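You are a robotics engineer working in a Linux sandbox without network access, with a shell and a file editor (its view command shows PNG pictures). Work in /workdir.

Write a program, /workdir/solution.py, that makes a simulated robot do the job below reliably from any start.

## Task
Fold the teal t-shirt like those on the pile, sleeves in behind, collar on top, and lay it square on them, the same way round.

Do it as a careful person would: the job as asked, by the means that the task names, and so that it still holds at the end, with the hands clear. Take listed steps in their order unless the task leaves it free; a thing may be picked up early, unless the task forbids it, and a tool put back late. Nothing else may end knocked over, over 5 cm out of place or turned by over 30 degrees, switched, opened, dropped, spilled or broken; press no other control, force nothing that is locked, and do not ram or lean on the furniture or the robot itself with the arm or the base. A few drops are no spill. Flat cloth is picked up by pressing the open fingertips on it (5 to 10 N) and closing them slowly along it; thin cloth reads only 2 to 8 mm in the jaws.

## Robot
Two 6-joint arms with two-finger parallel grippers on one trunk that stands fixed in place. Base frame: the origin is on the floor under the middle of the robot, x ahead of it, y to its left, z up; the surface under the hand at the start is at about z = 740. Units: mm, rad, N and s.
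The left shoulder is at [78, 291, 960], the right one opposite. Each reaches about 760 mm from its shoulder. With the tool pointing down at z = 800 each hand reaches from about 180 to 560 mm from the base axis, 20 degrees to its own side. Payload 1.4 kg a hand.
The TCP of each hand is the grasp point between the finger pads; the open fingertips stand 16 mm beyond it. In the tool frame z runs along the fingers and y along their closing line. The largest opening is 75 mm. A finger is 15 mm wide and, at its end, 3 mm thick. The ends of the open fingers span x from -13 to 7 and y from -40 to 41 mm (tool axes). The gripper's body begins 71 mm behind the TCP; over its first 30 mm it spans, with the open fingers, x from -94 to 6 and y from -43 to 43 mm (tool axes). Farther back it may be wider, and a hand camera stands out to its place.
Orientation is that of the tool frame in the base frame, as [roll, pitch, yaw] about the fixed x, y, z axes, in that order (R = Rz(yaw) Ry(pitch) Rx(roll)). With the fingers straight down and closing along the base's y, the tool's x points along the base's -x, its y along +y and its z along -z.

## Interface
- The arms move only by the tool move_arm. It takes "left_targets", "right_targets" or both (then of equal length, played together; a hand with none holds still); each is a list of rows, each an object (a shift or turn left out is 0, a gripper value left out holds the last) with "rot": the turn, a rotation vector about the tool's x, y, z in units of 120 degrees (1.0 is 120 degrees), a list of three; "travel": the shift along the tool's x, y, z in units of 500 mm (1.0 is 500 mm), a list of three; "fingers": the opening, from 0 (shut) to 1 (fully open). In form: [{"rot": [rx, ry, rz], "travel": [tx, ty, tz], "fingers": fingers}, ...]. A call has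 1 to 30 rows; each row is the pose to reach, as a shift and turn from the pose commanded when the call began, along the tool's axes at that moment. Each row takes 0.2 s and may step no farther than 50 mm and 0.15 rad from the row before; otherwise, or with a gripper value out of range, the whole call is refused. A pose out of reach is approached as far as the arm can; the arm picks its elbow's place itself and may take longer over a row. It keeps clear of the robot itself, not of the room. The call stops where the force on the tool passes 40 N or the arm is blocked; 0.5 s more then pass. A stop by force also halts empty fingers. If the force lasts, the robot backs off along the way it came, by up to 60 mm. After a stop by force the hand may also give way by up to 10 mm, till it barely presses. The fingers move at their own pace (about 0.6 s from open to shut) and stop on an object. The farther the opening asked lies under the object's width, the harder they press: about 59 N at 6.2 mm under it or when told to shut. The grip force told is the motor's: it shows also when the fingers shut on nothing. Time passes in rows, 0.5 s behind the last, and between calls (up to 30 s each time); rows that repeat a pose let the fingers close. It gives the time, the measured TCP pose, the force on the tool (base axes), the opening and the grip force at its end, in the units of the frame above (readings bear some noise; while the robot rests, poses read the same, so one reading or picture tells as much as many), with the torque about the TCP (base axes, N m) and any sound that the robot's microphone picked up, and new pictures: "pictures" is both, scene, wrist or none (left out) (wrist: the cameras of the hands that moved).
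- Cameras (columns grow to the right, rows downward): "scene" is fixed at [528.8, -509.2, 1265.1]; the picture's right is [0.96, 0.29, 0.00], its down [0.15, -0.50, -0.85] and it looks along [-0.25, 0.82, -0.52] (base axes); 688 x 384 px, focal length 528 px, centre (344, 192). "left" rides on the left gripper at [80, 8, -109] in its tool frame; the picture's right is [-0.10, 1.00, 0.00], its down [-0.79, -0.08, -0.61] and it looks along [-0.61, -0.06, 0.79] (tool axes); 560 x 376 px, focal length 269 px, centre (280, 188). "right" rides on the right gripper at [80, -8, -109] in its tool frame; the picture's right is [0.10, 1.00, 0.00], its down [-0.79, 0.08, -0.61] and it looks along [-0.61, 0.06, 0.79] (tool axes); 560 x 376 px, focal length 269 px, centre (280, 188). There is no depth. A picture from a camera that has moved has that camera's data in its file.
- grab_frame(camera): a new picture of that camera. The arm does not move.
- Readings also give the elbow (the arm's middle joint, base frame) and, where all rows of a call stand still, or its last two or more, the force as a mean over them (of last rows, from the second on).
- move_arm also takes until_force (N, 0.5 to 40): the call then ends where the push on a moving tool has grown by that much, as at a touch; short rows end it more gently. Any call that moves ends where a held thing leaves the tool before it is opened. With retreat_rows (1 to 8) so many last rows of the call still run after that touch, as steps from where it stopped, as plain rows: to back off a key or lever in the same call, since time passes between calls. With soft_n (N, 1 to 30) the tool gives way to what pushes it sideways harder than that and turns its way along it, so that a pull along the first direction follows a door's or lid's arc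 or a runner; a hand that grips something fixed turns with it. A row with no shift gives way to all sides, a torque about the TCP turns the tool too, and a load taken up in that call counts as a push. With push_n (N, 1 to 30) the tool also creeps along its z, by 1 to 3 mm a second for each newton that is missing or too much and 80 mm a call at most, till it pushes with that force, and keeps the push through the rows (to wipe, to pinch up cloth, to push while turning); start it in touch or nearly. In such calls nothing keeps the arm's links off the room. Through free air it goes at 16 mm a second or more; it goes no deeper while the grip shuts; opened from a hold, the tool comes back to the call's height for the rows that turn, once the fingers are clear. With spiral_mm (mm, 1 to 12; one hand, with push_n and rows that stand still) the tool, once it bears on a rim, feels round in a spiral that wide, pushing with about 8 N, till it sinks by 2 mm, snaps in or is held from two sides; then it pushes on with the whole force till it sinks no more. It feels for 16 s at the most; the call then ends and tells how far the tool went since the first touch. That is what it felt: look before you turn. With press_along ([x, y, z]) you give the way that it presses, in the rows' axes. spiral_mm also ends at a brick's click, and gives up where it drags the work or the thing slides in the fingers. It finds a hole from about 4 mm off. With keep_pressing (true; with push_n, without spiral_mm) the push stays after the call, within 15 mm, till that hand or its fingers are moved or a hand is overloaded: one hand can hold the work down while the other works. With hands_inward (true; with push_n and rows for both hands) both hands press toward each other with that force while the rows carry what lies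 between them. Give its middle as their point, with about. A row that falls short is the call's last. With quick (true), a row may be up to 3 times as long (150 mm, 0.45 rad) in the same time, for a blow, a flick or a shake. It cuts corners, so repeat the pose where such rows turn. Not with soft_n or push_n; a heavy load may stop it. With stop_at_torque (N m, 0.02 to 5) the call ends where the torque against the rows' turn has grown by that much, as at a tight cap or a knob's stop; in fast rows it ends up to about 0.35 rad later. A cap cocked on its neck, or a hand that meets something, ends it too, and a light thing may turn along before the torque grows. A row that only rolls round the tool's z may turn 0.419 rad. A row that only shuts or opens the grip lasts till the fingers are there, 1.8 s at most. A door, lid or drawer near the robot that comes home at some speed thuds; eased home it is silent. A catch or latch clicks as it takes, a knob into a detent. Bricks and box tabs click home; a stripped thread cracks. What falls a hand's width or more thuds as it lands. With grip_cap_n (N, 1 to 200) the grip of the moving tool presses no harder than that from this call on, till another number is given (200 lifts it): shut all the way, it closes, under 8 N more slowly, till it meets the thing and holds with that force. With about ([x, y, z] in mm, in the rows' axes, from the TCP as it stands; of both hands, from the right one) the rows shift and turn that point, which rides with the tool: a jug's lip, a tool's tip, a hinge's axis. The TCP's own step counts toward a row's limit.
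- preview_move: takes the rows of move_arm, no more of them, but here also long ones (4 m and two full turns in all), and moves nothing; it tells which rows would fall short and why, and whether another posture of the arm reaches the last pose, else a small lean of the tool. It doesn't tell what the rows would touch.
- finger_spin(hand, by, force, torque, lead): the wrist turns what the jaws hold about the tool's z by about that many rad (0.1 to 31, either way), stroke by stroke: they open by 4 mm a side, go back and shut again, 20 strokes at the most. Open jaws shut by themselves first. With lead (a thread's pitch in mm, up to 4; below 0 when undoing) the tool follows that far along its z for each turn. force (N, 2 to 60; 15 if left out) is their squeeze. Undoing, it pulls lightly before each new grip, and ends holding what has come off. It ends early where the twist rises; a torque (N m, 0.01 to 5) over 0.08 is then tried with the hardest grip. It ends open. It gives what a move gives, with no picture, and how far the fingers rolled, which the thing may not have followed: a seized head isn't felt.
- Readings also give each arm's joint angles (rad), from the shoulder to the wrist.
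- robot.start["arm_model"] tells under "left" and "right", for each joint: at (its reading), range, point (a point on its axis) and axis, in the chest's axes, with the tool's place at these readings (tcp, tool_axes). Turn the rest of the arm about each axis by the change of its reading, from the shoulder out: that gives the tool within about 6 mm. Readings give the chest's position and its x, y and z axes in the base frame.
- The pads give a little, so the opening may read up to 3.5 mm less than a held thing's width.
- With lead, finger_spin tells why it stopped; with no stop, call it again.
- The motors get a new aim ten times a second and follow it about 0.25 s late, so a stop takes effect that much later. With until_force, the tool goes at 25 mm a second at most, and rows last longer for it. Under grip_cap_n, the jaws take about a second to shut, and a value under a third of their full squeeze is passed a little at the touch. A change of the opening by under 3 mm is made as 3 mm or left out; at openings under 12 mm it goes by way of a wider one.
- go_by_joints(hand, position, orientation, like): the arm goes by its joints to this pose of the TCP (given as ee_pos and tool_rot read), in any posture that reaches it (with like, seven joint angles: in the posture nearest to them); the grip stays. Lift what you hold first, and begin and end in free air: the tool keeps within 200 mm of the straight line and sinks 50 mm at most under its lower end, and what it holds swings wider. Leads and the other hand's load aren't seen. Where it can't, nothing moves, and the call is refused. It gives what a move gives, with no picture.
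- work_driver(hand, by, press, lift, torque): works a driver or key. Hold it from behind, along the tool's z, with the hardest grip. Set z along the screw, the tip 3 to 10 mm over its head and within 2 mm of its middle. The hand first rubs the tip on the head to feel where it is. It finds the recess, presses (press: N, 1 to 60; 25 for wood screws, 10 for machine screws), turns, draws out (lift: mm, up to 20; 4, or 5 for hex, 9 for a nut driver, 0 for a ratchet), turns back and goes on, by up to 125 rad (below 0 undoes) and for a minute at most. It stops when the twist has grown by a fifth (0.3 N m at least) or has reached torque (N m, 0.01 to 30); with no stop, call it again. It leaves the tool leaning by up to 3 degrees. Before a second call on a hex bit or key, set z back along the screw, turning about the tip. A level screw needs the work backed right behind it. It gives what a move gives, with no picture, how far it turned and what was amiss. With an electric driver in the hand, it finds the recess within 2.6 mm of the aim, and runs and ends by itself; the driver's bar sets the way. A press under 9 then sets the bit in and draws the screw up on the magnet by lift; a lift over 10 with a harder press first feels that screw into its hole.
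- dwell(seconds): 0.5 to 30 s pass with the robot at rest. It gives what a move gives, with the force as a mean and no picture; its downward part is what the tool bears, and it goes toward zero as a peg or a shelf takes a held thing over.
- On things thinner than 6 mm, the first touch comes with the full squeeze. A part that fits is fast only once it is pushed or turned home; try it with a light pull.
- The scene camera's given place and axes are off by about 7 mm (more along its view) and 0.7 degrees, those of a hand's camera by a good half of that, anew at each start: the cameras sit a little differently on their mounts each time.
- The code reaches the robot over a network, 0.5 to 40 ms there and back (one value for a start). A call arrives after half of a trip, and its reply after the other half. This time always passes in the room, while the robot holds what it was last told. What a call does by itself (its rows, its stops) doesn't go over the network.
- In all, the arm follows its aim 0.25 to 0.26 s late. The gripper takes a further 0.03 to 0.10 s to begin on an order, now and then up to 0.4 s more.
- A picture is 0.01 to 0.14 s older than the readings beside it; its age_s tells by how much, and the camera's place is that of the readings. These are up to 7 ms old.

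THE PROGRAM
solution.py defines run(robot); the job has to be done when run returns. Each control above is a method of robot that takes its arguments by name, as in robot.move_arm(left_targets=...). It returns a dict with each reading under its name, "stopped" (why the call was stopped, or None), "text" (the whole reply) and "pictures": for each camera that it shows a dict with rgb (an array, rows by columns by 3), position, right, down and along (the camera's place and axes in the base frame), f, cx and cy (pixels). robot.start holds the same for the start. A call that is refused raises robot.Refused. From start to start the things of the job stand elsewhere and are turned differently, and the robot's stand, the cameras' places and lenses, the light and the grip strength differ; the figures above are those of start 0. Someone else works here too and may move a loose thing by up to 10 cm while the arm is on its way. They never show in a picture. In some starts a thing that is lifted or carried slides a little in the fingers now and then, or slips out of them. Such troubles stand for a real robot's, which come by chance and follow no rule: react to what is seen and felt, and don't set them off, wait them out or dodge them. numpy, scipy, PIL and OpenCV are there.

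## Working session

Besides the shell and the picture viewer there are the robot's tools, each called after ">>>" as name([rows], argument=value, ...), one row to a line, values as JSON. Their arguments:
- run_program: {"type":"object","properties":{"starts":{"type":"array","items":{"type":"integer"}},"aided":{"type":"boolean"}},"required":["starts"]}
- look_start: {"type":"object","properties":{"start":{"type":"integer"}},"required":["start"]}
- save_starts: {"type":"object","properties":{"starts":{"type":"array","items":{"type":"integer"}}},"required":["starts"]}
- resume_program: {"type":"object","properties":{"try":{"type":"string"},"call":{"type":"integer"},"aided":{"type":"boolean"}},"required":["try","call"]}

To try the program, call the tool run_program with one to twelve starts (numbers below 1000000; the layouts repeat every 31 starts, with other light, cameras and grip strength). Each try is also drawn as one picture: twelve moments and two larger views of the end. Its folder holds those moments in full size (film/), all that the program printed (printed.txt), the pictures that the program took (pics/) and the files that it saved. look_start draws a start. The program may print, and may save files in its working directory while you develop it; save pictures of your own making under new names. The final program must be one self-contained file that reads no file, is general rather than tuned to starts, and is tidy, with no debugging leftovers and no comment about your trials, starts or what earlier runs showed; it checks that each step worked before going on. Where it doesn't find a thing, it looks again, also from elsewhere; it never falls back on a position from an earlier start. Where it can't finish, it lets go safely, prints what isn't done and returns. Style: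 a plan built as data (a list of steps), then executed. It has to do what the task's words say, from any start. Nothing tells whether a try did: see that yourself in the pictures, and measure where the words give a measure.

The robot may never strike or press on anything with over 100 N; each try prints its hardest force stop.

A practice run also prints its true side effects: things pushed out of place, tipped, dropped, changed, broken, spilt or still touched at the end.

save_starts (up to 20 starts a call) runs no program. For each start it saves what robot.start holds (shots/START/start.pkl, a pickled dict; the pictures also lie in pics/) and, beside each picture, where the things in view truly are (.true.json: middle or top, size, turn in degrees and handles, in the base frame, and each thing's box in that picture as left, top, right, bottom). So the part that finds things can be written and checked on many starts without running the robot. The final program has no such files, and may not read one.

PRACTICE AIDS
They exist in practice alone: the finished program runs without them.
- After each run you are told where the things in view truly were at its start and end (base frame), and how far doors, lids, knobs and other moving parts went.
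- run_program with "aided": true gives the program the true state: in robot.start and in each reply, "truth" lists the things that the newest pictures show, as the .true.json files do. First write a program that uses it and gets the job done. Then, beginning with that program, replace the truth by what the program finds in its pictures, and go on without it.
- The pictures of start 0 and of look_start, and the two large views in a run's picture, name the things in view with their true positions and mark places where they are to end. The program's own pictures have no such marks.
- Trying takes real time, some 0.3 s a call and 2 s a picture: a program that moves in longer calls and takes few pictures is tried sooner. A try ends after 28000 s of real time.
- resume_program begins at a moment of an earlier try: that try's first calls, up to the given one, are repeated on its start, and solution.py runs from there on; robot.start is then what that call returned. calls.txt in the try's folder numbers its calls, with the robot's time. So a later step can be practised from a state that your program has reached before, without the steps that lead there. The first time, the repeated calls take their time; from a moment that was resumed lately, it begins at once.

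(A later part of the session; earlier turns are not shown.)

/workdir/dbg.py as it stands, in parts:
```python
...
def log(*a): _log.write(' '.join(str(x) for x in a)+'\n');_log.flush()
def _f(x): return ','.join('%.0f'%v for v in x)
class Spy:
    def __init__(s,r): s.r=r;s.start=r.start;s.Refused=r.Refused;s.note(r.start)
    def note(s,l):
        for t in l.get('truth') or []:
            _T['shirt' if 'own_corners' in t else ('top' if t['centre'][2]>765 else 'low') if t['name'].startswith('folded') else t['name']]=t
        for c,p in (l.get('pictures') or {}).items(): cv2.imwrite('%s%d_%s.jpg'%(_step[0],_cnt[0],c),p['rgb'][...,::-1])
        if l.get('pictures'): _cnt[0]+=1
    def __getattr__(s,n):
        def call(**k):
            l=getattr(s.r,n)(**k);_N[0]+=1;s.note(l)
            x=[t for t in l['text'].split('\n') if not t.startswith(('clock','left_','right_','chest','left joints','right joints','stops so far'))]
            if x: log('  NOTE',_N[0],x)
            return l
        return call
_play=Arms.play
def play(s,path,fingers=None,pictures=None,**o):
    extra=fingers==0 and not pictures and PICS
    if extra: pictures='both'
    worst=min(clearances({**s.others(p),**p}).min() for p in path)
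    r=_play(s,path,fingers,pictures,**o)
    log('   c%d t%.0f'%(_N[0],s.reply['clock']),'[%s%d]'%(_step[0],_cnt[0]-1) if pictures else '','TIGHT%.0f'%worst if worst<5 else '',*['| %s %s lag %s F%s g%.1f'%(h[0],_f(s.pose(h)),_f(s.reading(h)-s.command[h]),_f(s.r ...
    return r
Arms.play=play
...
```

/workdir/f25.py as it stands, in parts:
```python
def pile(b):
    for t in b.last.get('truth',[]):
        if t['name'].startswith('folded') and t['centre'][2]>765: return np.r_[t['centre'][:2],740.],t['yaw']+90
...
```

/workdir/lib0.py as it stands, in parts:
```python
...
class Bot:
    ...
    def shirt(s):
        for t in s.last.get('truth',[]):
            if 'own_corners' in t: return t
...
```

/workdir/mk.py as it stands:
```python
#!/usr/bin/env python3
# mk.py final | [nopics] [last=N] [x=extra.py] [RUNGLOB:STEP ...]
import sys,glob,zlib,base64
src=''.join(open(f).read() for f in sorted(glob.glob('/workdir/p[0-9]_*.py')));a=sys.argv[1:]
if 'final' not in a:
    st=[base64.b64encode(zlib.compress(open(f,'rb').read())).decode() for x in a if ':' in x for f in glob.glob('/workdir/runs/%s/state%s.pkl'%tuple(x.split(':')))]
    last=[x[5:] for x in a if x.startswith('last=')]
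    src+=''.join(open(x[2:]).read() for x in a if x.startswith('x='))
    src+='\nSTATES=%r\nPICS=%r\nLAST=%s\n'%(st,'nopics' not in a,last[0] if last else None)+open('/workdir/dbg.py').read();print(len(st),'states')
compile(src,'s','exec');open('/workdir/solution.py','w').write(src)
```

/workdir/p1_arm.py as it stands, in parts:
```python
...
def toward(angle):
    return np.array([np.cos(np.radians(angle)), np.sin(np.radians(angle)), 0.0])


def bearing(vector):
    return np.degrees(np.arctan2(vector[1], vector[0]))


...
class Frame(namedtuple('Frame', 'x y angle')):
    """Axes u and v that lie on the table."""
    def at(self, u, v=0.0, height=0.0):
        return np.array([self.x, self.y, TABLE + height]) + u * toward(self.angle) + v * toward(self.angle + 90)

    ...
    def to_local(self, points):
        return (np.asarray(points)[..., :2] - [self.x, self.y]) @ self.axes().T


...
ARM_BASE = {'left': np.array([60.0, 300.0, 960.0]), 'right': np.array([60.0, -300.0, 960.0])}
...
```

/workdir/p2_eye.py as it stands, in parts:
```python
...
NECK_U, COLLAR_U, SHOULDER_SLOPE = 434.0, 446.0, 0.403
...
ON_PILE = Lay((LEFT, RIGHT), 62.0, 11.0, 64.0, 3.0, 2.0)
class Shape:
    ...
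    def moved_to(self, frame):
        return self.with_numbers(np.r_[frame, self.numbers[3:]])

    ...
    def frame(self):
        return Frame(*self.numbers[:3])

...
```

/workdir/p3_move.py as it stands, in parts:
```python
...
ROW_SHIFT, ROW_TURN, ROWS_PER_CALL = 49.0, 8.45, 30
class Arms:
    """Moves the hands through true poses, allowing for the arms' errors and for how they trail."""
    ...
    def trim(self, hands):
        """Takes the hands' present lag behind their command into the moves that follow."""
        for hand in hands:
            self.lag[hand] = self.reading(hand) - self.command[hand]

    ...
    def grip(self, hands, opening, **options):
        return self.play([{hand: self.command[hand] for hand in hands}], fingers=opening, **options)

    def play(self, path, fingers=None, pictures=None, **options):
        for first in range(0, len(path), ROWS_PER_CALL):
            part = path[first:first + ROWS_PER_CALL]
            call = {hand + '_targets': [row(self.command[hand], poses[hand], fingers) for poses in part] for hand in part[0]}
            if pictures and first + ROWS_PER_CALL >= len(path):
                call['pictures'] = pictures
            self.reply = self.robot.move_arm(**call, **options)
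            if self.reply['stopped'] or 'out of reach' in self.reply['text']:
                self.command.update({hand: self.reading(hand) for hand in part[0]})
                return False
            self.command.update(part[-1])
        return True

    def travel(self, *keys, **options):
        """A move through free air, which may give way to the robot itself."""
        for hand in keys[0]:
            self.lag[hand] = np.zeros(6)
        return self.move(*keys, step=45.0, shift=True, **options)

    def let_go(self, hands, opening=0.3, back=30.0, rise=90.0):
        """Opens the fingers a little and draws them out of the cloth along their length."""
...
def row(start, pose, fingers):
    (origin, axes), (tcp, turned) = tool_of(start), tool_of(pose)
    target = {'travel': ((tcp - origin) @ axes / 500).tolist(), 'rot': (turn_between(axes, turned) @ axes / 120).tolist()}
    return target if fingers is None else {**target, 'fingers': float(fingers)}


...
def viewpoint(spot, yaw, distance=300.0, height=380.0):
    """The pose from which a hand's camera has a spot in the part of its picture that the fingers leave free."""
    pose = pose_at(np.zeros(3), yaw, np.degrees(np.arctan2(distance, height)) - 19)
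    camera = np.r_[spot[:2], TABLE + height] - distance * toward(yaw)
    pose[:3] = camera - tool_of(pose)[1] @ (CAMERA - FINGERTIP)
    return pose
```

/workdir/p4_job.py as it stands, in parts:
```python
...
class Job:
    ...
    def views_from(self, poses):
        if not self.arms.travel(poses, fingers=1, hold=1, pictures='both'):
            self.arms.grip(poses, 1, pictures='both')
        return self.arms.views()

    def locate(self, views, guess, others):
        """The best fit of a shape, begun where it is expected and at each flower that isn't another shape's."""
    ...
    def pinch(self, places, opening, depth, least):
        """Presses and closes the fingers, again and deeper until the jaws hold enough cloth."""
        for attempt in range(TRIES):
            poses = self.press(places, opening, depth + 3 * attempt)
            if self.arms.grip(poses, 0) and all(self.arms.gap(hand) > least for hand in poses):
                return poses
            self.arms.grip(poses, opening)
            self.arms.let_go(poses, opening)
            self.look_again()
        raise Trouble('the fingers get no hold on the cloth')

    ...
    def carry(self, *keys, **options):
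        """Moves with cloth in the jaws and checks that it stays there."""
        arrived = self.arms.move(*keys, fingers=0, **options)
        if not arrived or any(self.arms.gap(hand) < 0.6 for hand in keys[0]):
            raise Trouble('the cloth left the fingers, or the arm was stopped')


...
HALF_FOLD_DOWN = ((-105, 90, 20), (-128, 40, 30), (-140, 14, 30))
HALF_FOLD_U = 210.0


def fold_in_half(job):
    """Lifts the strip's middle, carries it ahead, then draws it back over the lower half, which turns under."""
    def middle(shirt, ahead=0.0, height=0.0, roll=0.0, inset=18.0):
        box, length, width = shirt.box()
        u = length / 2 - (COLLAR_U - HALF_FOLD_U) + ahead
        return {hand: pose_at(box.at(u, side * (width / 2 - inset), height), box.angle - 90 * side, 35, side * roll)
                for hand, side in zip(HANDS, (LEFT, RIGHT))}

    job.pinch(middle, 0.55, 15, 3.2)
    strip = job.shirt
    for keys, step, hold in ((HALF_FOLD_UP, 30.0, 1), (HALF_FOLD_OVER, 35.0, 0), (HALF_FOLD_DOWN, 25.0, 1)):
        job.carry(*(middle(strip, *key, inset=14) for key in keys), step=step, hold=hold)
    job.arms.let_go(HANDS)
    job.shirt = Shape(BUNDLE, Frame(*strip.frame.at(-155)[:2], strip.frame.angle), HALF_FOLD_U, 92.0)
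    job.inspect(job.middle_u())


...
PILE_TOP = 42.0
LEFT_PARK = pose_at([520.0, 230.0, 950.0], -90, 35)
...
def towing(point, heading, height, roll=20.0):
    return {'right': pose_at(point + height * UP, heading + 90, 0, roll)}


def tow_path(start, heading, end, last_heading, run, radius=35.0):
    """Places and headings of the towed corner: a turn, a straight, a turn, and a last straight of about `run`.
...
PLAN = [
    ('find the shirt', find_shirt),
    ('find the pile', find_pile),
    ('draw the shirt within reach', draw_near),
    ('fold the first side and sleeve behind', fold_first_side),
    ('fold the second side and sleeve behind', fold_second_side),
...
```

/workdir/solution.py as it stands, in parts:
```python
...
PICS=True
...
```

View /workdir/pics/m.png

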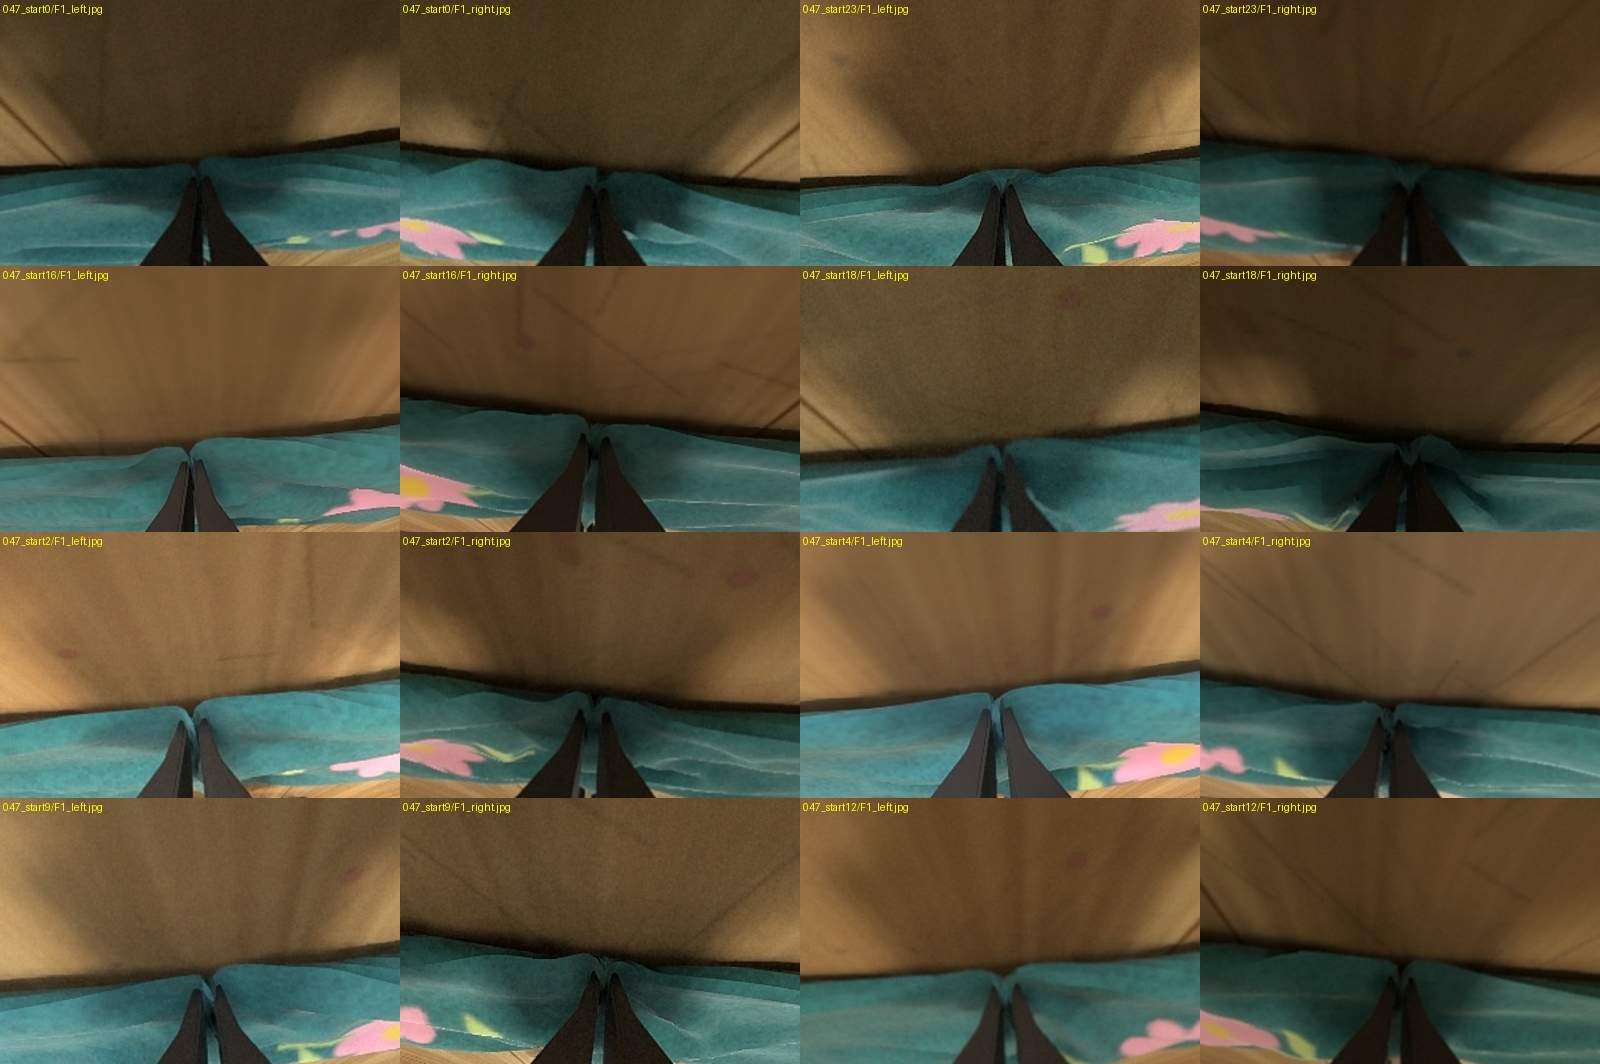

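```bash
cd /workdir
python3 - <<'E'
import re
s=open('p4_job.py').read()
s=s.replace("""            if self.arms.grip(poses, 0) and all(""","""            if self.arms.shut_slowly(poses, opening) and all(""")
s=s.replace("""roll=0.0, inset=18.0):
        box, length, width = shirt.box()
        u = length / 2 - (COLLAR_U - HALF_FOLD_U) + ahead""","""roll=0.0, inset=9.0):
        box, length, width = shirt.box()
        u = length * (HALF_FOLD_SHARE - 0.5) + ahead""")
s=s.replace("HALF_FOLD_U = 210.0\n","HALF_FOLD_U, HALF_FOLD_SHARE = 210.0, 0.468\n").replace("inset=14)","inset=9)")
open('p4_job.py','w').write(s)
s=open('p3_move.py').read()
s=s.replace("""    def play(self, path, fingers=None, pictures=None, **options):
        for first in range(0, len(path), ROWS_PER_CALL):
            part = path[first:first + ROWS_PER_CALL]
            call = {hand + '_targets': [row(self.command[hand], poses[hand], fingers) for poses in part] for hand in part[0]}
""","""    def shut_slowly(self, hands, opening):
        openings = list(np.arange(opening, 0.17, -0.06)[1:]) + [0.0]
        return self.play([{hand: self.command[hand] for hand in hands}] * len(openings), fingers=openings)

    def play(self, path, fingers=None, pictures=None, **options):
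        openings = fingers if isinstance(fingers, list) else [fingers] * len(path)
        for first in range(0, len(path), ROWS_PER_CALL):
            part = path[first:first + ROWS_PER_CALL]
            call = {hand + '_targets': [row(self.command[hand], poses[hand], opening) for poses, opening in zip(part, openings[first:])]
                    for hand in part[0]}
""")
open('p3_move.py','w').write(s)
s=open('dbg.py').read()
s=s.replace("extra=fingers==0 and not pictures and PICS","extra=(fingers==0 or isinstance(fingers,list)) and not pictures and PICS")
s=s.replace("    r=_play(s,path,fingers,pictures,**o)\n","    r=_play(s,path,fingers,pictures,**o)\n    if extra and 'left' not in path[0] and WATCH[0]: cv2.imwrite('%s%d_left.jpg'%(_step[0],_cnt[0]-1),s.robot.r.grab_frame(camera='left')['pictures']['left']['rgb'][...,::-1]);_N[0]+=1\n")
s=s.replace("_play=Arms.play\n","_play=Arms.play;WATCH=[0]\n")
s=s.replace("class Spy:","""PILES={0:(380,-452,0),1:(409,-442,-11),2:(432,-429,-27),3:(461,-310,21),4:(429,-439,22),5:(452,-422,-18),6:(420,-410,0),8:(394,-436,28),9:(498,-509,34),10:(394,-312,-10),11:(281,-466,-17),12:(447,-378,20),13:(325,-325,10),14:(373,-301,7),15:(451,-367,-16),16:(392,-545,-6),18:(457,-308,-30),20:(429,-432,30),21:(373,-413,-11),23:(379,-361,-23),24:(439,-493,4),25:(419,-483,22),26:(497,-367,-19),27:(419,-449,-4),29:(482,-442,-10),30:(379,-407,-12)}
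def layout(job,among): return min(among,key=lambda k:np.linalg.norm((np.array(PILES[k])-job.pile.box()[0])*[1,1,4]))
class Spy:""")
open('dbg.py','w').write(s)
E
cat > x1.py <<'E'

def lay_side(job):
    arms = job.arms
    V={0:(0,100,14),2:(0,100,14),4:(0,100,14),9:(0,100,14),8:(0,125,14),11:(0,125,14),12:(0,125,14),18:(0,125,14),13:(-35,115,16),16:(-35,115,16),23:(-35,115,16),26:(-35,115,16)}
    du,H,inset=V[layout(job,V)];log('  variant',du,H,inset)
    off=-90+np.degrees(np.arctan2(du,80))
    def spot(shirt):
        box,length,width=shirt.box();return box.at(du-8,inset-width/2)
    def tw(p,heading,h,roll=20.): return towing(p,heading-(off+90)*.5,h,roll)
    arms.travel({'left': LEFT_PARK}, fingers=1)
    job.pinch(lambda shirt: towing(spot(shirt), shirt.box()[0].angle-90, 4, 10), 0.65, 15, 3.5)
    box, goal, corner = job.shirt.box()[0], job.pile.box()[0], spot(job.shirt)
    end, heading, last_heading = goal.at(*box.to_local(corner)), box.angle + off, goal.angle + off
    start = corner - 20 * toward(heading)
    globals()['TRAIL']=85.
    run=min(190.,(start-end)@-toward(last_heading)-60)
    path = tow_path(start, heading, end, last_heading, run, radius=50.)
    job.carry(tw(corner, heading, 45), tw(start, heading, H), step=20.0)
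    job.carry(*(tw(point, angle, H) for point, angle in path[1:]), step=25.0)
    arms.travel({'left':viewpoint(goal.at(0,60),-80,470,230)});WATCH[0]=1
    job.carry(tw(end - min(run,165) * toward(last_heading), last_heading, H+10), step=20.0)
    job.carry(tw(end - 100 * toward(last_heading), last_heading, PILE_TOP + H-15), step=20.0)
    arms.trim(['right'])
    job.carry(tw(end - 45 * toward(last_heading), last_heading, PILE_TOP + 65), step=15.0)
    job.carry(tw(end - 10 * toward(last_heading), last_heading, PILE_TOP + 34), step=15.0)
    arms.trim(['right'])
    job.carry(tw(end, last_heading, PILE_TOP + 12), step=10.0, hold=1)
    arms.let_go(['right'], 0.3, 40, 80)
    job.shirt = job.shirt.moved_to(Frame(*goal.at(*box.to_local(job.shirt.frame.at(0)))[:2], job.shirt.frame.angle + goal.angle - box.angle))
    job.shirt.lay = ON_PILE
    views = []
    for aside in (-35, 55, 10):
        views += job.views_from({'right': viewpoint(goal.at(0), bearing(goal.at(0) - ARM_BASE['right']) + aside, 160, 420)})
    job.shirt = job.locate(views, job.shirt, [])
PLAN[-1]=(PLAN[-1][0],lay_side)
E
cat dry.py; ./mk.py x=x1.py
```

```text
# dry run of the first steps against saved pictures is not possible; this only checks the motion layer
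import sys,pickle as pk,os
os.makedirs('/tmp/d',exist_ok=True);os.chdir('/tmp/d')
exec(open('/workdir/solution.py').read())
class Fake:
    class Refused(Exception): pass
    def __init__(s,n): s.start=pk.load(open(f'/workdir/shots/{n}/start.pkl','rb'));s.c=dict(s.start)
    def move_arm(s,**k):
        s.c=dict(s.c);s.c['pictures']={}
        for h in HANDS:
            if h+'_targets' in k:
                rows=k[h+'_targets'];T=np.array([[0,0,0]]+[r['travel'] for r in rows])*500;W=Rotation.from_rotvec(np.array([[0,0,0]]+[r['rot'] for r in rows])*np.radians(120))
                assert np.linalg.norm(np.diff(T,axis=0),axis=1).max()<50 and (W[:-1].inv()*W[1:]).magnitude().max()<.15
                R=Rotation.from_euler('xyz',s.c[h+'_tool_rot']);s.c[h+'_ee_pos']=s.c[h+'_ee_pos']+R.apply(T[-1]);s.c[h+'_tool_rot']=(R*W[-1]).as_euler('xyz');n=len(rows)
                if 'fingers' in rows[-1]: s.c[h+'_finger_gap']=max(4,75*rows[-1]['fingers'])
        s.c['clock']+=.2*n+.5
        return s.c
import json
from importlib import import_module
sys.path.insert(0,'/workdir');tframe=import_module('v0').tframe
for n in map(int,sys.argv[1:]):
    log('START',n);f=Fake(n);job=Job(Spy(f));t=[t for t in json.load(open(f'/workdir/shots/{n}/pics/000_left.true.json'))['things'] if 'own_corners' in t][0];o,a=tframe(t);job.shirt=Shape(FLAT,Frame(*o,np.degrees(a)))
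    PP={0:(380,-452,0),1:(409,-442,-11),2:(432,-429,-27),3:(461,-310,21),4:(429,-439,22),5:(452,-422,-18),6:(420,-410,0),8:(394,-436,28),9:(498,-509,34),10:(394,-312,-10),11:(281,-466,-17),12:(447,-378,20),13:(325,-325,10),14:(373,-301,7),15:(451,-367,-16),16:(392,-545,-6),18:(457,-308,-30),20:(429,-432,30),21:(373,-413,-11),23:(379,-361,-23),24:(439,-493,4),25:(419,-483,22),26:(497,-367,-19),27:(419,-449,-4),29:(482,-442,-10),30:(379,-407,-12)}
    job.pile=Shape(PILE,Frame(*Frame(*PP.get(n,PP[0])).at(-337)[:2],PP.get(n,PP[0])[2]),228,91);Job.locate=lambda s,v,g,o:g
    if os.environ.get('G'): job.shirt=Shape(BUNDLE,Frame(65,0,0),210,92)
    Job.find_shirt=lambda s,v:True;Job.undisturbed=lambda s,v:True;seat_cameras=lambda *a:0
    execute(job,[_wrap(i,*s) for i,s in enumerate(PLAN) if i in((6,) if os.environ.get('G') else (0,3,4,5,6))])
0 states
```

```bash
cd /workdir && sed -i 's/    def move_arm(s,\*\*k):/    def grab_frame(s,camera): return {"pictures":{camera:{"rgb":np.zeros((4,4,3),"u1")}}}\n    def move_arm(s,**k):/' dry.py && G=1 python3 dry.py 0 2 9 11 13 18 && cut -c1-150 /tmp/d/log.txt | sed 's/ lag [^ ]* F[^ ]*//g' | head -120 | grep -v "  c[1-5] "
```

```text
START 0
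STEP G lay the shirt on the pile
  variant 0 100 14
   c6 t10 [G-1]  | r 385,-78,729,0,0,10 g4.0
   c7 t12 [G-1]  | r 385,-58,840,0,0,20 g4.0
   c8 t15 [G-1]  | r 372,-341,840,0,0,20 g4.0
   c9 t17   | l 324,-74,940,-80,45,0 g75.0
   c11 t18 [G-1]  | r 372,-365,850,0,0,20 g4.0
   c13 t19 [G-1]  | r 372,-430,867,0,0,20 g4.0
   c15 t21 [G-1]  | r 372,-485,847,0,0,20 g4.0
   c17 t22 [G-1]  | r 372,-520,816,0,0,20 g4.0
   c19 t23 [G-1]  | r 372,-530,794,0,0,20 g4.0
   c20 t24   | r 372,-530,794,0,0,20 g22.5
   c21 t25   | r 372,-544,832,0,0,20 g22.5
   c22 t26   | r 366,-535,901,-0,5,18 g22.5
   c23 t28 [G-1]  | r 342,-388,1022,-60,7,2 g75.0
   c24 t32 [G-1]  | r 314,-486,1018,30,5,-4 g75.0
   c25 t34 [G-1]  | r 308,-432,1024,-15,7,-1 g75.0
  END G call 25 real 1
START 2
STEP G lay the shirt on the pile
  variant 0 100 14
   c26 t3   | l 516,228,946,-90,35,1 g75.0
   c27 t5   | r 385,-78,844,0,0,10 g48.8
   c28 t6 [G-1]  | r 385,-78,788,0,0,10 g48.8
   c29 t7   | r 385,-78,766,0,0,10 g48.8
   c30 t8   | r 385,-78,729,0,0,10 g48.8
   c32 t10 [G-1]  | r 385,-78,729,0,0,10 g4.0
   c34 t12 [G-1]  | r 385,-58,840,0,0,20 g4.0
   c36 t18 [G-1]  | r 464,-348,840,-27,0,20 g4.0
   c37 t20   | l 403,-57,940,-80,45,0 g75.0
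   c39 t20 [G-1]  | r 464,-348,850,-27,0,20 g4.0
   c41 t22 [G-1]  | r 435,-406,867,-27,0,20 g4.0
   c43 t23 [G-1]  | r 410,-455,847,-27,0,20 g4.0
   c45 t24 [G-1]  | r 394,-486,816,-27,0,20 g4.0
   c47 t26 [G-1]  | r 389,-495,794,-27,0,20 g4.0
   c48 t26   | r 389,-495,794,-27,0,20 g22.5
   c49 t27   | r 383,-507,832,-27,0,20 g22.5
   c50 t28   | r 383,-507,912,-27,0,20 g22.5
   c51 t30 [G-1]  | r 384,-369,1020,-54,8,3 g75.0
   c52 t33 [G-1]  | r 367,-468,1016,36,6,-4 g75.0
   c53 t35 [G-1]  | r 356,-416,1023,-9,8,-1 g75.0
  END G call 53 real 2
START 9
STEP G lay the shirt on the pile
  variant 0 100 14
   c54 t3   | l 516,228,946,-90,35,1 g75.0
   c55 t4   | r 385,-78,844,0,0,10 g48.8
   c56 t6 [G-1]  | r 385,-78,788,0,0,10 g48.8
   c57 t7   | r 385,-78,766,0,0,10 g48.8
   c58 t8   | r 385,-78,729,0,0,10 g48.8
   c60 t10 [G-1]  | r 385,-78,729,0,0,10 g4.0
   c62 t12 [G-1]  | r 385,-58,840,0,0,20 g4.0
   c64 t17 [G-1]  | r 437,-433,840,34,2,18 g4.0
   c65 t19   | l 408,-141,940,-80,45,0 g75.0
   c67 t20 [G-1]  | r 442,-441,850,34,4,17 g4.0
   c69 t21 [G-1]  | r 478,-495,868,33,12,10 g4.0
   c71 t22 [G-1]  | r 509,-541,848,32,19,3 g4.0
   c73 t24 [G-1]  | r 528,-569,817,31,23,-1 g4.0
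   c75 t25 [G-1]  | r 534,-578,795,31,23,-2 g4.0
   c76 t26   | r 534,-578,795,31,23,-2 g22.5
   c77 t26   | r 520,-585,832,31,23,-2 g22.5
   c78 t27   | r 511,-578,907,31,26,-4 g22.5
   c79 t31 [G-1]  | r 448,-441,1014,-60,12,4 g75.0
   c80 t34 [G-1]  | r 418,-534,1007,29,10,-7 g75.0
   c81 t36 [G-1]  | r 417,-484,1018,-16,13,-1 g75.0
  END G call 81 real 3
START 11
STEP G lay the shirt on the pile
  variant 0 125 14
   c82 t3   | l 516,228,946,-90,35,1 g75.0
   c83 t4   | r 385,-78,844,0,0,10 g48.8
   c84 t6 [G-1]  | r 385,-78,788,0,0,10 g48.8
   c85 t7   | r 385,-78,766,0,0,10 g48.8
   c86 t8   | r 385,-78,729,0,0,10 g48.8
   c88 t10 [G-1]  | r 385,-78,729,0,0,10 g4.0
   c90 t12 [G-1]  | r 385,-58,865,0,0,20 g4.0
   c92 t16 [G-1]  | r 305,-359,865,-17,0,20 g4.0
   c93 t18   | l 242,-91,940,-80,45,0 g75.0
   c95 t19 [G-1]  | r 299,-380,875,-17,0,20 g4.0
   c97 t20 [G-1]  | r 280,-443,892,-17,0,20 g4.0
   c99 t22 [G-1]  | r 264,-495,847,-17,0,20 g4.0
   c101 t23 [G-1]  | r 253,-529,816,-17,0,20 g4.0
   c103 t24 [G-1]  | r 251,-538,794,-17,0,20 g4.0
   c104 t25   | r 251,-538,794,-17,0,20 g22.5
   c105 t26   | r 247,-551,832,-17,0,20 g22.5
   c106 t27   | r 247,-551,912,-17,0,20 g22.5
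   c107 t29 [G-1]  | r 260,-399,1018,-72,6,2 g75.0
   c108 t32 [G-1]  | r 214,-490,1016,18,4,-3 g75.0
   c109 t35 [G-1]  | r 218,-435,1021,-27,7,-1 g75.0
  END G call 109 real 4
START 13
STEP G lay the shirt on the pile
  variant -35 115 16
   c110 t3   | l 516,228,946,-90,35,1 g75.0
   c111 t4   | r 350,-76,844,0,0,10 g48.8
   c112 t5 [G-1]  | r 350,-76,788,0,0,10 g48.8
   c113 t6   | r 350,-76,766,0,0,10 g48.8
   c114 t8   | r 350,-76,729,0,0,10 g48.8
   c116 t10 [G-1]  | r 350,-76,729,0,0,10 g4.0
   c118 t12 [G-1]  | r 358,-58,855,-12,0,20 g4.0
   c120 t14 [G-1]  | r 340,-224,855,-2,0,20 g4.0
   c121 t16   | l 258,52,940,-80,45,0 g75.0
   c123 t17 [G-1]  | r 335,-247,865,-2,0,20 g4.0
   c125 t18 [G-1]  | r 319,-310,882,-2,0,20 g4.0
   c127 t20 [G-1]  | r 306,-364,847,-2,0,20 g4.0
   c129 t21 [G-1]  | r 298,-398,816,-2,0,20 g4.0
   c131 t22 [G-1]  | r 296,-407,794,-2,0,20 g4.0
   c132 t23   | r 296,-407,794,-2,0,20 g22.5
   c133 t24   | r 295,-421,832,-2,0,20 g22.5
   c134 t25   | r 295,-421,912,-2,0,20 g22.5
   c135 t27 [G-1]  | r 273,-279,1017,-40,6,2 g75.0
   c136 t30 [G-1]  | r 281,-380,1015,49,4,-3 g75.0
   c137 t32 [G-1]  | r 253,-331,1029,5,10,-1 g75.0
  END G call 137 real 4
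```

>>> run_program(starts=[0,2,4,8,9,11,12,13,16,18,23,26], aided=true)

```text
start 0: the program ran to its end; ended at 185 s after 88 calls; force stops 0; side effects: none; picture: runs/048_start0/film.png
truly, at the start (base frame, mm): teal t-shirt middle [488.0, 23.0, 742.0], its own corners (two of the hem, then the upper outer ends) [[236.0, 156.0, 742.0], [282.0, -174.0, 742.0], [637.0, -211.0, 743.0], [567.0, 289.0, 743.0]], the middle of its top edge [689.0, 51.0, 742.0], 100% lying open; folded teal t-shirt middle [380.0, -452.0, 771.0], turned -90.0 degrees; folded teal t-shirt middle [390.0, -449.0, 750.0], turned -92.0 degrees
truly, at the end (base frame, mm): teal t-shirt middle [474.0, -4.0, 748.0], its own corners (two of the hem, then the upper outer ends) [[245.0, 43.0, 742.0], [285.0, -80.0, 742.0], [575.0, 61.0, 741.0], [578.0, -56.0, 747.0]], the middle of its top edge [653.0, -4.0, 742.0], 46% lying open; folded teal t-shirt middle [380.0, -452.0, 771.0], turned -90.0 degrees
Stopped, as the fingers get no hold on the cloth. Not done: fold the lower half behind; lay the shirt on the pile.

start 2: the program ran to its end; ended at 183 s after 77 calls; force stops 1, the hardest at 40 N; side effects: none; picture: runs/048_start2/film.png
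truly, at the start (base frame, mm): teal t-shirt middle [482.0, -57.0, 742.0], its own corners (two of the hem, then the upper outer ends) [[271.0, 135.0, 742.0], [233.0, -196.0, 742.0], [568.0, -320.0, 743.0], [624.0, 181.0, 743.0]], the middle of its top edge [684.0, -80.0, 742.0], 100% lying open; folded teal t-shirt middle [432.0, -429.0, 771.0], turned -117.0 degrees
truly, at the end (base frame, mm): teal t-shirt middle [463.0, -85.0, 747.0], its own corners (two of the hem, then the upper outer ends) [[233.0, -45.0, 742.0], [249.0, -141.0, 742.0], [565.0, -33.0, 741.0], [570.0, -137.0, 745.0]], the middle of its top edge [652.0, -79.0, 742.0], 50% lying open; folded teal t-shirt middle [432.0, -429.0, 771.0], turned -117.0 degrees; folded teal t-shirt middle [441.0, -426.0, 750.0], turned -120.0 degrees
Stopped, as the fingers get no hold on the cloth. Not done: fold the lower half behind; lay the shirt on the pile.

start 4: the program ran to its end; ended at 161 s after 70 calls; force stops 0; side effects: none; picture: runs/048_start4/film.png
truly, at the start (base frame, mm): teal t-shirt middle [471.0, -104.0, 742.0], its own corners (two of the hem, then the upper outer ends) [[219.0, 29.0, 742.0], [264.0, -301.0, 742.0], [619.0, -339.0, 743.0], [550.0, 161.0, 743.0]], the middle of its top edge [672.0, -77.0, 742.0], 100% lying open; folded teal t-shirt middle [429.0, -439.0, 771.0], turned -68.0 degrees; folded teal t-shirt middle [437.0, -431.0, 750.0], turned -70.0 degrees
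truly, at the end (base frame, mm): teal t-shirt middle [386.0, 5.0, 753.0], its own corners (two of the hem, then the upper outer ends) [[461.0, 26.0, 742.0], [462.0, -46.0, 742.0], [431.0, 55.0, 770.0], [450.0, -30.0, 756.0]], the middle of its top edge [494.0, -13.0, 746.0], 28% lying open; folded teal t-shirt middle [429.0, -439.0, 771.0], turned -68.0 degrees
Stopped, as the hands can't be set down on the cloth. Not done: lay the shirt on the pile.

start 8: the program ran to its end; ended at 181 s after 73 calls; force stops 0; side effects: none; picture: runs/048_start8/film.png
truly, at the start (base frame, mm): teal t-shirt middle [431.0, 91.0, 742.0], its own corners (two of the hem, then the upper outer ends) [[177.0, 220.0, 742.0], [228.0, -109.0, 742.0], [583.0, -141.0, 743.0], [505.0, 358.0, 743.0]], the middle of its top edge [631.0, 122.0, 742.0], 100% lying open; folded teal t-shirt middle [394.0, -436.0, 771.0], turned -62.0 degrees; folded teal t-shirt middle [400.0, -432.0, 750.0], turned -64.0 degrees
truly, at the end (base frame, mm): teal t-shirt middle [387.0, -447.0, 796.0], its own corners (two of the hem, then the upper outer ends) [[436.0, -337.0, 785.0], [468.0, -465.0, 783.0], [409.0, -380.0, 796.0], [453.0, -462.0, 805.0]], the middle of its top edge [473.0, -382.0, 788.0], 28% lying open; folded teal t-shirt middle [394.0, -436.0, 771.0], turned -62.0 degrees; folded teal t-shirt middle [400.0, -432.0, 750.0], turned -64.0 degrees

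start 9: the program ran to its end; ended at 146 s after 65 calls; force stops 0; side effects: none; picture: runs/048_start9/film.png
truly, at the start (base frame, mm): teal t-shirt middle [451.0, -116.0, 742.0], its own corners (two of the hem, then the upper outer ends) [[220.0, 52.0, 742.0], [219.0, -281.0, 742.0], [564.0, -369.0, 743.0], [567.0, 136.0, 743.0]], the middle of its top edge [654.0, -117.0, 742.0], 100% lying open; folded teal t-shirt middle [498.0, -509.0, 771.0], turned -56.0 degrees; folded teal t-shirt middle [503.0, -504.0, 750.0], turned -59.0 degrees
truly, at the end (base frame, mm): teal t-shirt middle [517.0, -523.0, 794.0], its own corners (two of the hem, then the upper outer ends) [[575.0, -440.0, 786.0], [613.0, -540.0, 785.0], [547.0, -463.0, 801.0], [580.0, -536.0, 795.0]], the middle of its top edge [624.0, -489.0, 777.0], 29% lying open; folded teal t-shirt middle [498.0, -509.0, 771.0], turned -56.0 degrees; folded teal t-shirt middle [503.0, -504.0, 750.0], turned -59.0 degrees

start 11: the program ran to its end; ended at 111 s after 47 calls; force stops 0; side effects: none; picture: runs/048_start11/film.png
truly, at the start (base frame, mm): teal t-shirt middle [437.0, 27.0, 742.0], its own corners (two of the hem, then the upper outer ends) [[197.0, 181.0, 742.0], [215.0, -151.0, 742.0], [565.0, -219.0, 743.0], [538.0, 285.0, 743.0]], the middle of its top edge [640.0, 38.0, 742.0], 100% lying open; folded teal t-shirt middle [281.0, -466.0, 771.0], turned -107.0 degrees; folded teal t-shirt middle [291.0, -465.0, 750.0], turned -109.0 degrees
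truly, at the end (base frame, mm): teal t-shirt middle [452.0, 0.0, 748.0], its own corners (two of the hem, then the upper outer ends) [[215.0, 27.0, 742.0], [226.0, -43.0, 741.0], [558.0, 13.0, 741.0], [558.0, -47.0, 745.0]], the middle of its top edge [647.0, 15.0, 742.0], 50% lying open
Stopped, as the hands can't be set down on the cloth. Not done: fold the lower half behind; lay the shirt on the pile.

start 12: the program ran to its end; ended at 165 s after 78 calls; force stops 1, the hardest at 40 N; side effects: none; picture: runs/048_start12/film.png
truly, at the start (base frame, mm): teal t-shirt middle [486.0, 127.0, 742.0], its own corners (two of the hem, then the upper outer ends) [[251.0, 289.0, 742.0], [258.0, -44.0, 742.0], [606.0, -123.0, 743.0], [596.0, 382.0, 743.0]], the middle of its top edge [689.0, 131.0, 742.0], 100% lying open; folded teal t-shirt middle [447.0, -378.0, 771.0], turned -70.0 degrees; folded teal t-shirt middle [456.0, -369.0, 750.0], turned -73.0 degrees
truly, at the end (base frame, mm): teal t-shirt middle [464.0, 145.0, 748.0], its own corners (two of the hem, then the upper outer ends) [[250.0, 165.0, 742.0], [240.0, 89.0, 742.0], [567.0, 189.0, 745.0], [573.0, 80.0, 741.0]], the middle of its top edge [651.0, 147.0, 742.0], 44% lying open
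Stopped, as the fingers get no hold on the cloth. Not done: fold the lower half behind; lay the shirt on the pile.

start 13: the program ran to its end; ended at 192 s after 90 calls; force stops 2, the hardest at 40 N; side effects: none; picture: runs/048_start13/film.png
truly, at the start (base frame, mm): teal t-shirt middle [501.0, 47.0, 742.0], its own corners (two of the hem, then the upper outer ends) [[226.0, 125.0, 742.0], [339.0, -188.0, 742.0], [694.0, -151.0, 743.0], [523.0, 324.0, 743.0]], the middle of its top edge [692.0, 116.0, 742.0], 100% lying open; folded teal t-shirt middle [325.0, -325.0, 771.0], turned -80.0 degrees; folded teal t-shirt middle [336.0, -313.0, 750.0], turned -83.0 degrees
truly, at the end (base frame, mm): teal t-shirt middle [459.0, 126.0, 748.0], its own corners (two of the hem, then the upper outer ends) [[238.0, 157.0, 742.0], [234.0, 79.0, 742.0], [560.0, 188.0, 745.0], [577.0, 65.0, 741.0]], the middle of its top edge [650.0, 139.0, 742.0], 49% lying open
Stopped, as the fingers get no hold on the cloth. Not done: fold the lower half behind; lay the shirt on the pile.

start 16: the program ran to its end; ended at 170 s after 73 calls; force stops 0; side effects: none; picture: runs/048_start16/film.png
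truly, at the start (base frame, mm): teal t-shirt middle [559.0, -33.0, 742.0], its own corners (two of the hem, then the upper outer ends) [[278.0, 16.0, 742.0], [423.0, -284.0, 742.0], [772.0, -211.0, 743.0], [552.0, 244.0, 743.0]], the middle of its top edge [741.0, 55.0, 742.0], 100% lying open; folded teal t-shirt middle [392.0, -545.0, 771.0], turned -96.0 degrees; folded teal t-shirt middle [402.0, -548.0, 750.0], turned -98.0 degrees
truly, at the end (base frame, mm): teal t-shirt middle [386.0, -550.0, 796.0], its own corners (two of the hem, then the upper outer ends) [[497.0, -522.0, 786.0], [443.0, -590.0, 789.0], [444.0, -515.0, 798.0], [430.0, -591.0, 814.0]], the middle of its top edge [490.0, -579.0, 793.0], 26% lying open; folded teal t-shirt middle [392.0, -545.0, 771.0], turned -96.0 degrees; folded teal t-shirt middle [402.0, -548.0, 750.0], turned -98.0 degrees

start 18: the program ran to its end; ended at 172 s after 88 calls; force stops 1, the hardest at 40 N; side effects: none; picture: runs/048_start18/film.png
truly, at the start (base frame, mm): teal t-shirt middle [498.0, 44.0, 742.0], its own corners (two of the hem, then the upper outer ends) [[234.0, 153.0, 742.0], [311.0, -171.0, 742.0], [668.0, -174.0, 743.0], [551.0, 316.0, 743.0]], the middle of its top edge [695.0, 91.0, 742.0], 100% lying open; folded teal t-shirt middle [457.0, -308.0, 771.0], turned -120.0 degrees; folded teal t-shirt middle [466.0, -305.0, 750.0], turned -123.0 degrees
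truly, at the end (base frame, mm): teal t-shirt middle [460.0, 102.0, 748.0], its own corners (two of the hem, then the upper outer ends) [[238.0, 131.0, 742.0], [242.0, 51.0, 742.0], [560.0, 156.0, 745.0], [566.0, 34.0, 741.0]], the middle of its top edge [649.0, 105.0, 742.0], 47% lying open; folded teal t-shirt middle [457.0, -308.0, 771.0], turned -120.0 degrees
Stopped, as the fingers get no hold on the cloth. Not done: fold the lower half behind; lay the shirt on the pile.

start 23: the program ran to its end; ended at 165 s after 84 calls; force stops 1, the hardest at 40 N; side effects: none; picture: runs/048_start23/film.png
truly, at the start (base frame, mm): teal t-shirt middle [483.0, -1.0, 742.0], its own corners (two of the hem, then the upper outer ends) [[219.0, 106.0, 742.0], [297.0, -217.0, 742.0], [654.0, -220.0, 743.0], [536.0, 271.0, 743.0]], the middle of its top edge [680.0, 46.0, 742.0], 100% lying open; folded teal t-shirt middle [379.0, -361.0, 771.0], turned -113.0 degrees; folded teal t-shirt middle [388.0, -356.0, 750.0], turned -116.0 degrees
truly, at the end (base frame, mm): teal t-shirt middle [458.0, 52.0, 747.0], its own corners (two of the hem, then the upper outer ends) [[223.0, 84.0, 742.0], [245.0, -4.0, 742.0], [562.0, 105.0, 745.0], [566.0, -13.0, 741.0]], the middle of its top edge [646.0, 62.0, 742.0], 48% lying open; folded teal t-shirt middle [379.0, -361.0, 771.0], turned -113.0 degrees
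Stopped, as the fingers get no hold on the cloth. Not done: fold the lower half behind; lay the shirt on the pile.

start 26: the program ran to its end; ended at 186 s after 90 calls; force stops 2, the hardest at 40 N; side effects: none; picture: runs/048_start26/film.png
truly, at the start (base frame, mm): teal t-shirt middle [516.0, 80.0, 742.0], its own corners (two of the hem, then the upper outer ends) [[244.0, 168.0, 742.0], [346.0, -149.0, 742.0], [702.0, -125.0, 743.0], [548.0, 355.0, 743.0]], the middle of its top edge [709.0, 142.0, 742.0], 100% lying open; folded teal t-shirt middle [497.0, -367.0, 771.0], turned -109.0 degrees; folded teal t-shirt middle [506.0, -365.0, 750.0], turned -111.0 degrees
truly, at the end (base frame, mm): teal t-shirt middle [456.0, 154.0, 747.0], its own corners (two of the hem, then the upper outer ends) [[229.0, 182.0, 742.0], [230.0, 100.0, 742.0], [553.0, 226.0, 745.0], [564.0, 84.0, 741.0]], the middle of its top edge [646.0, 169.0, 742.0], 48% lying open
Stopped, as the fingers get no hold on the cloth. Not done: fold the lower half behind; lay the shirt on the pile.
```

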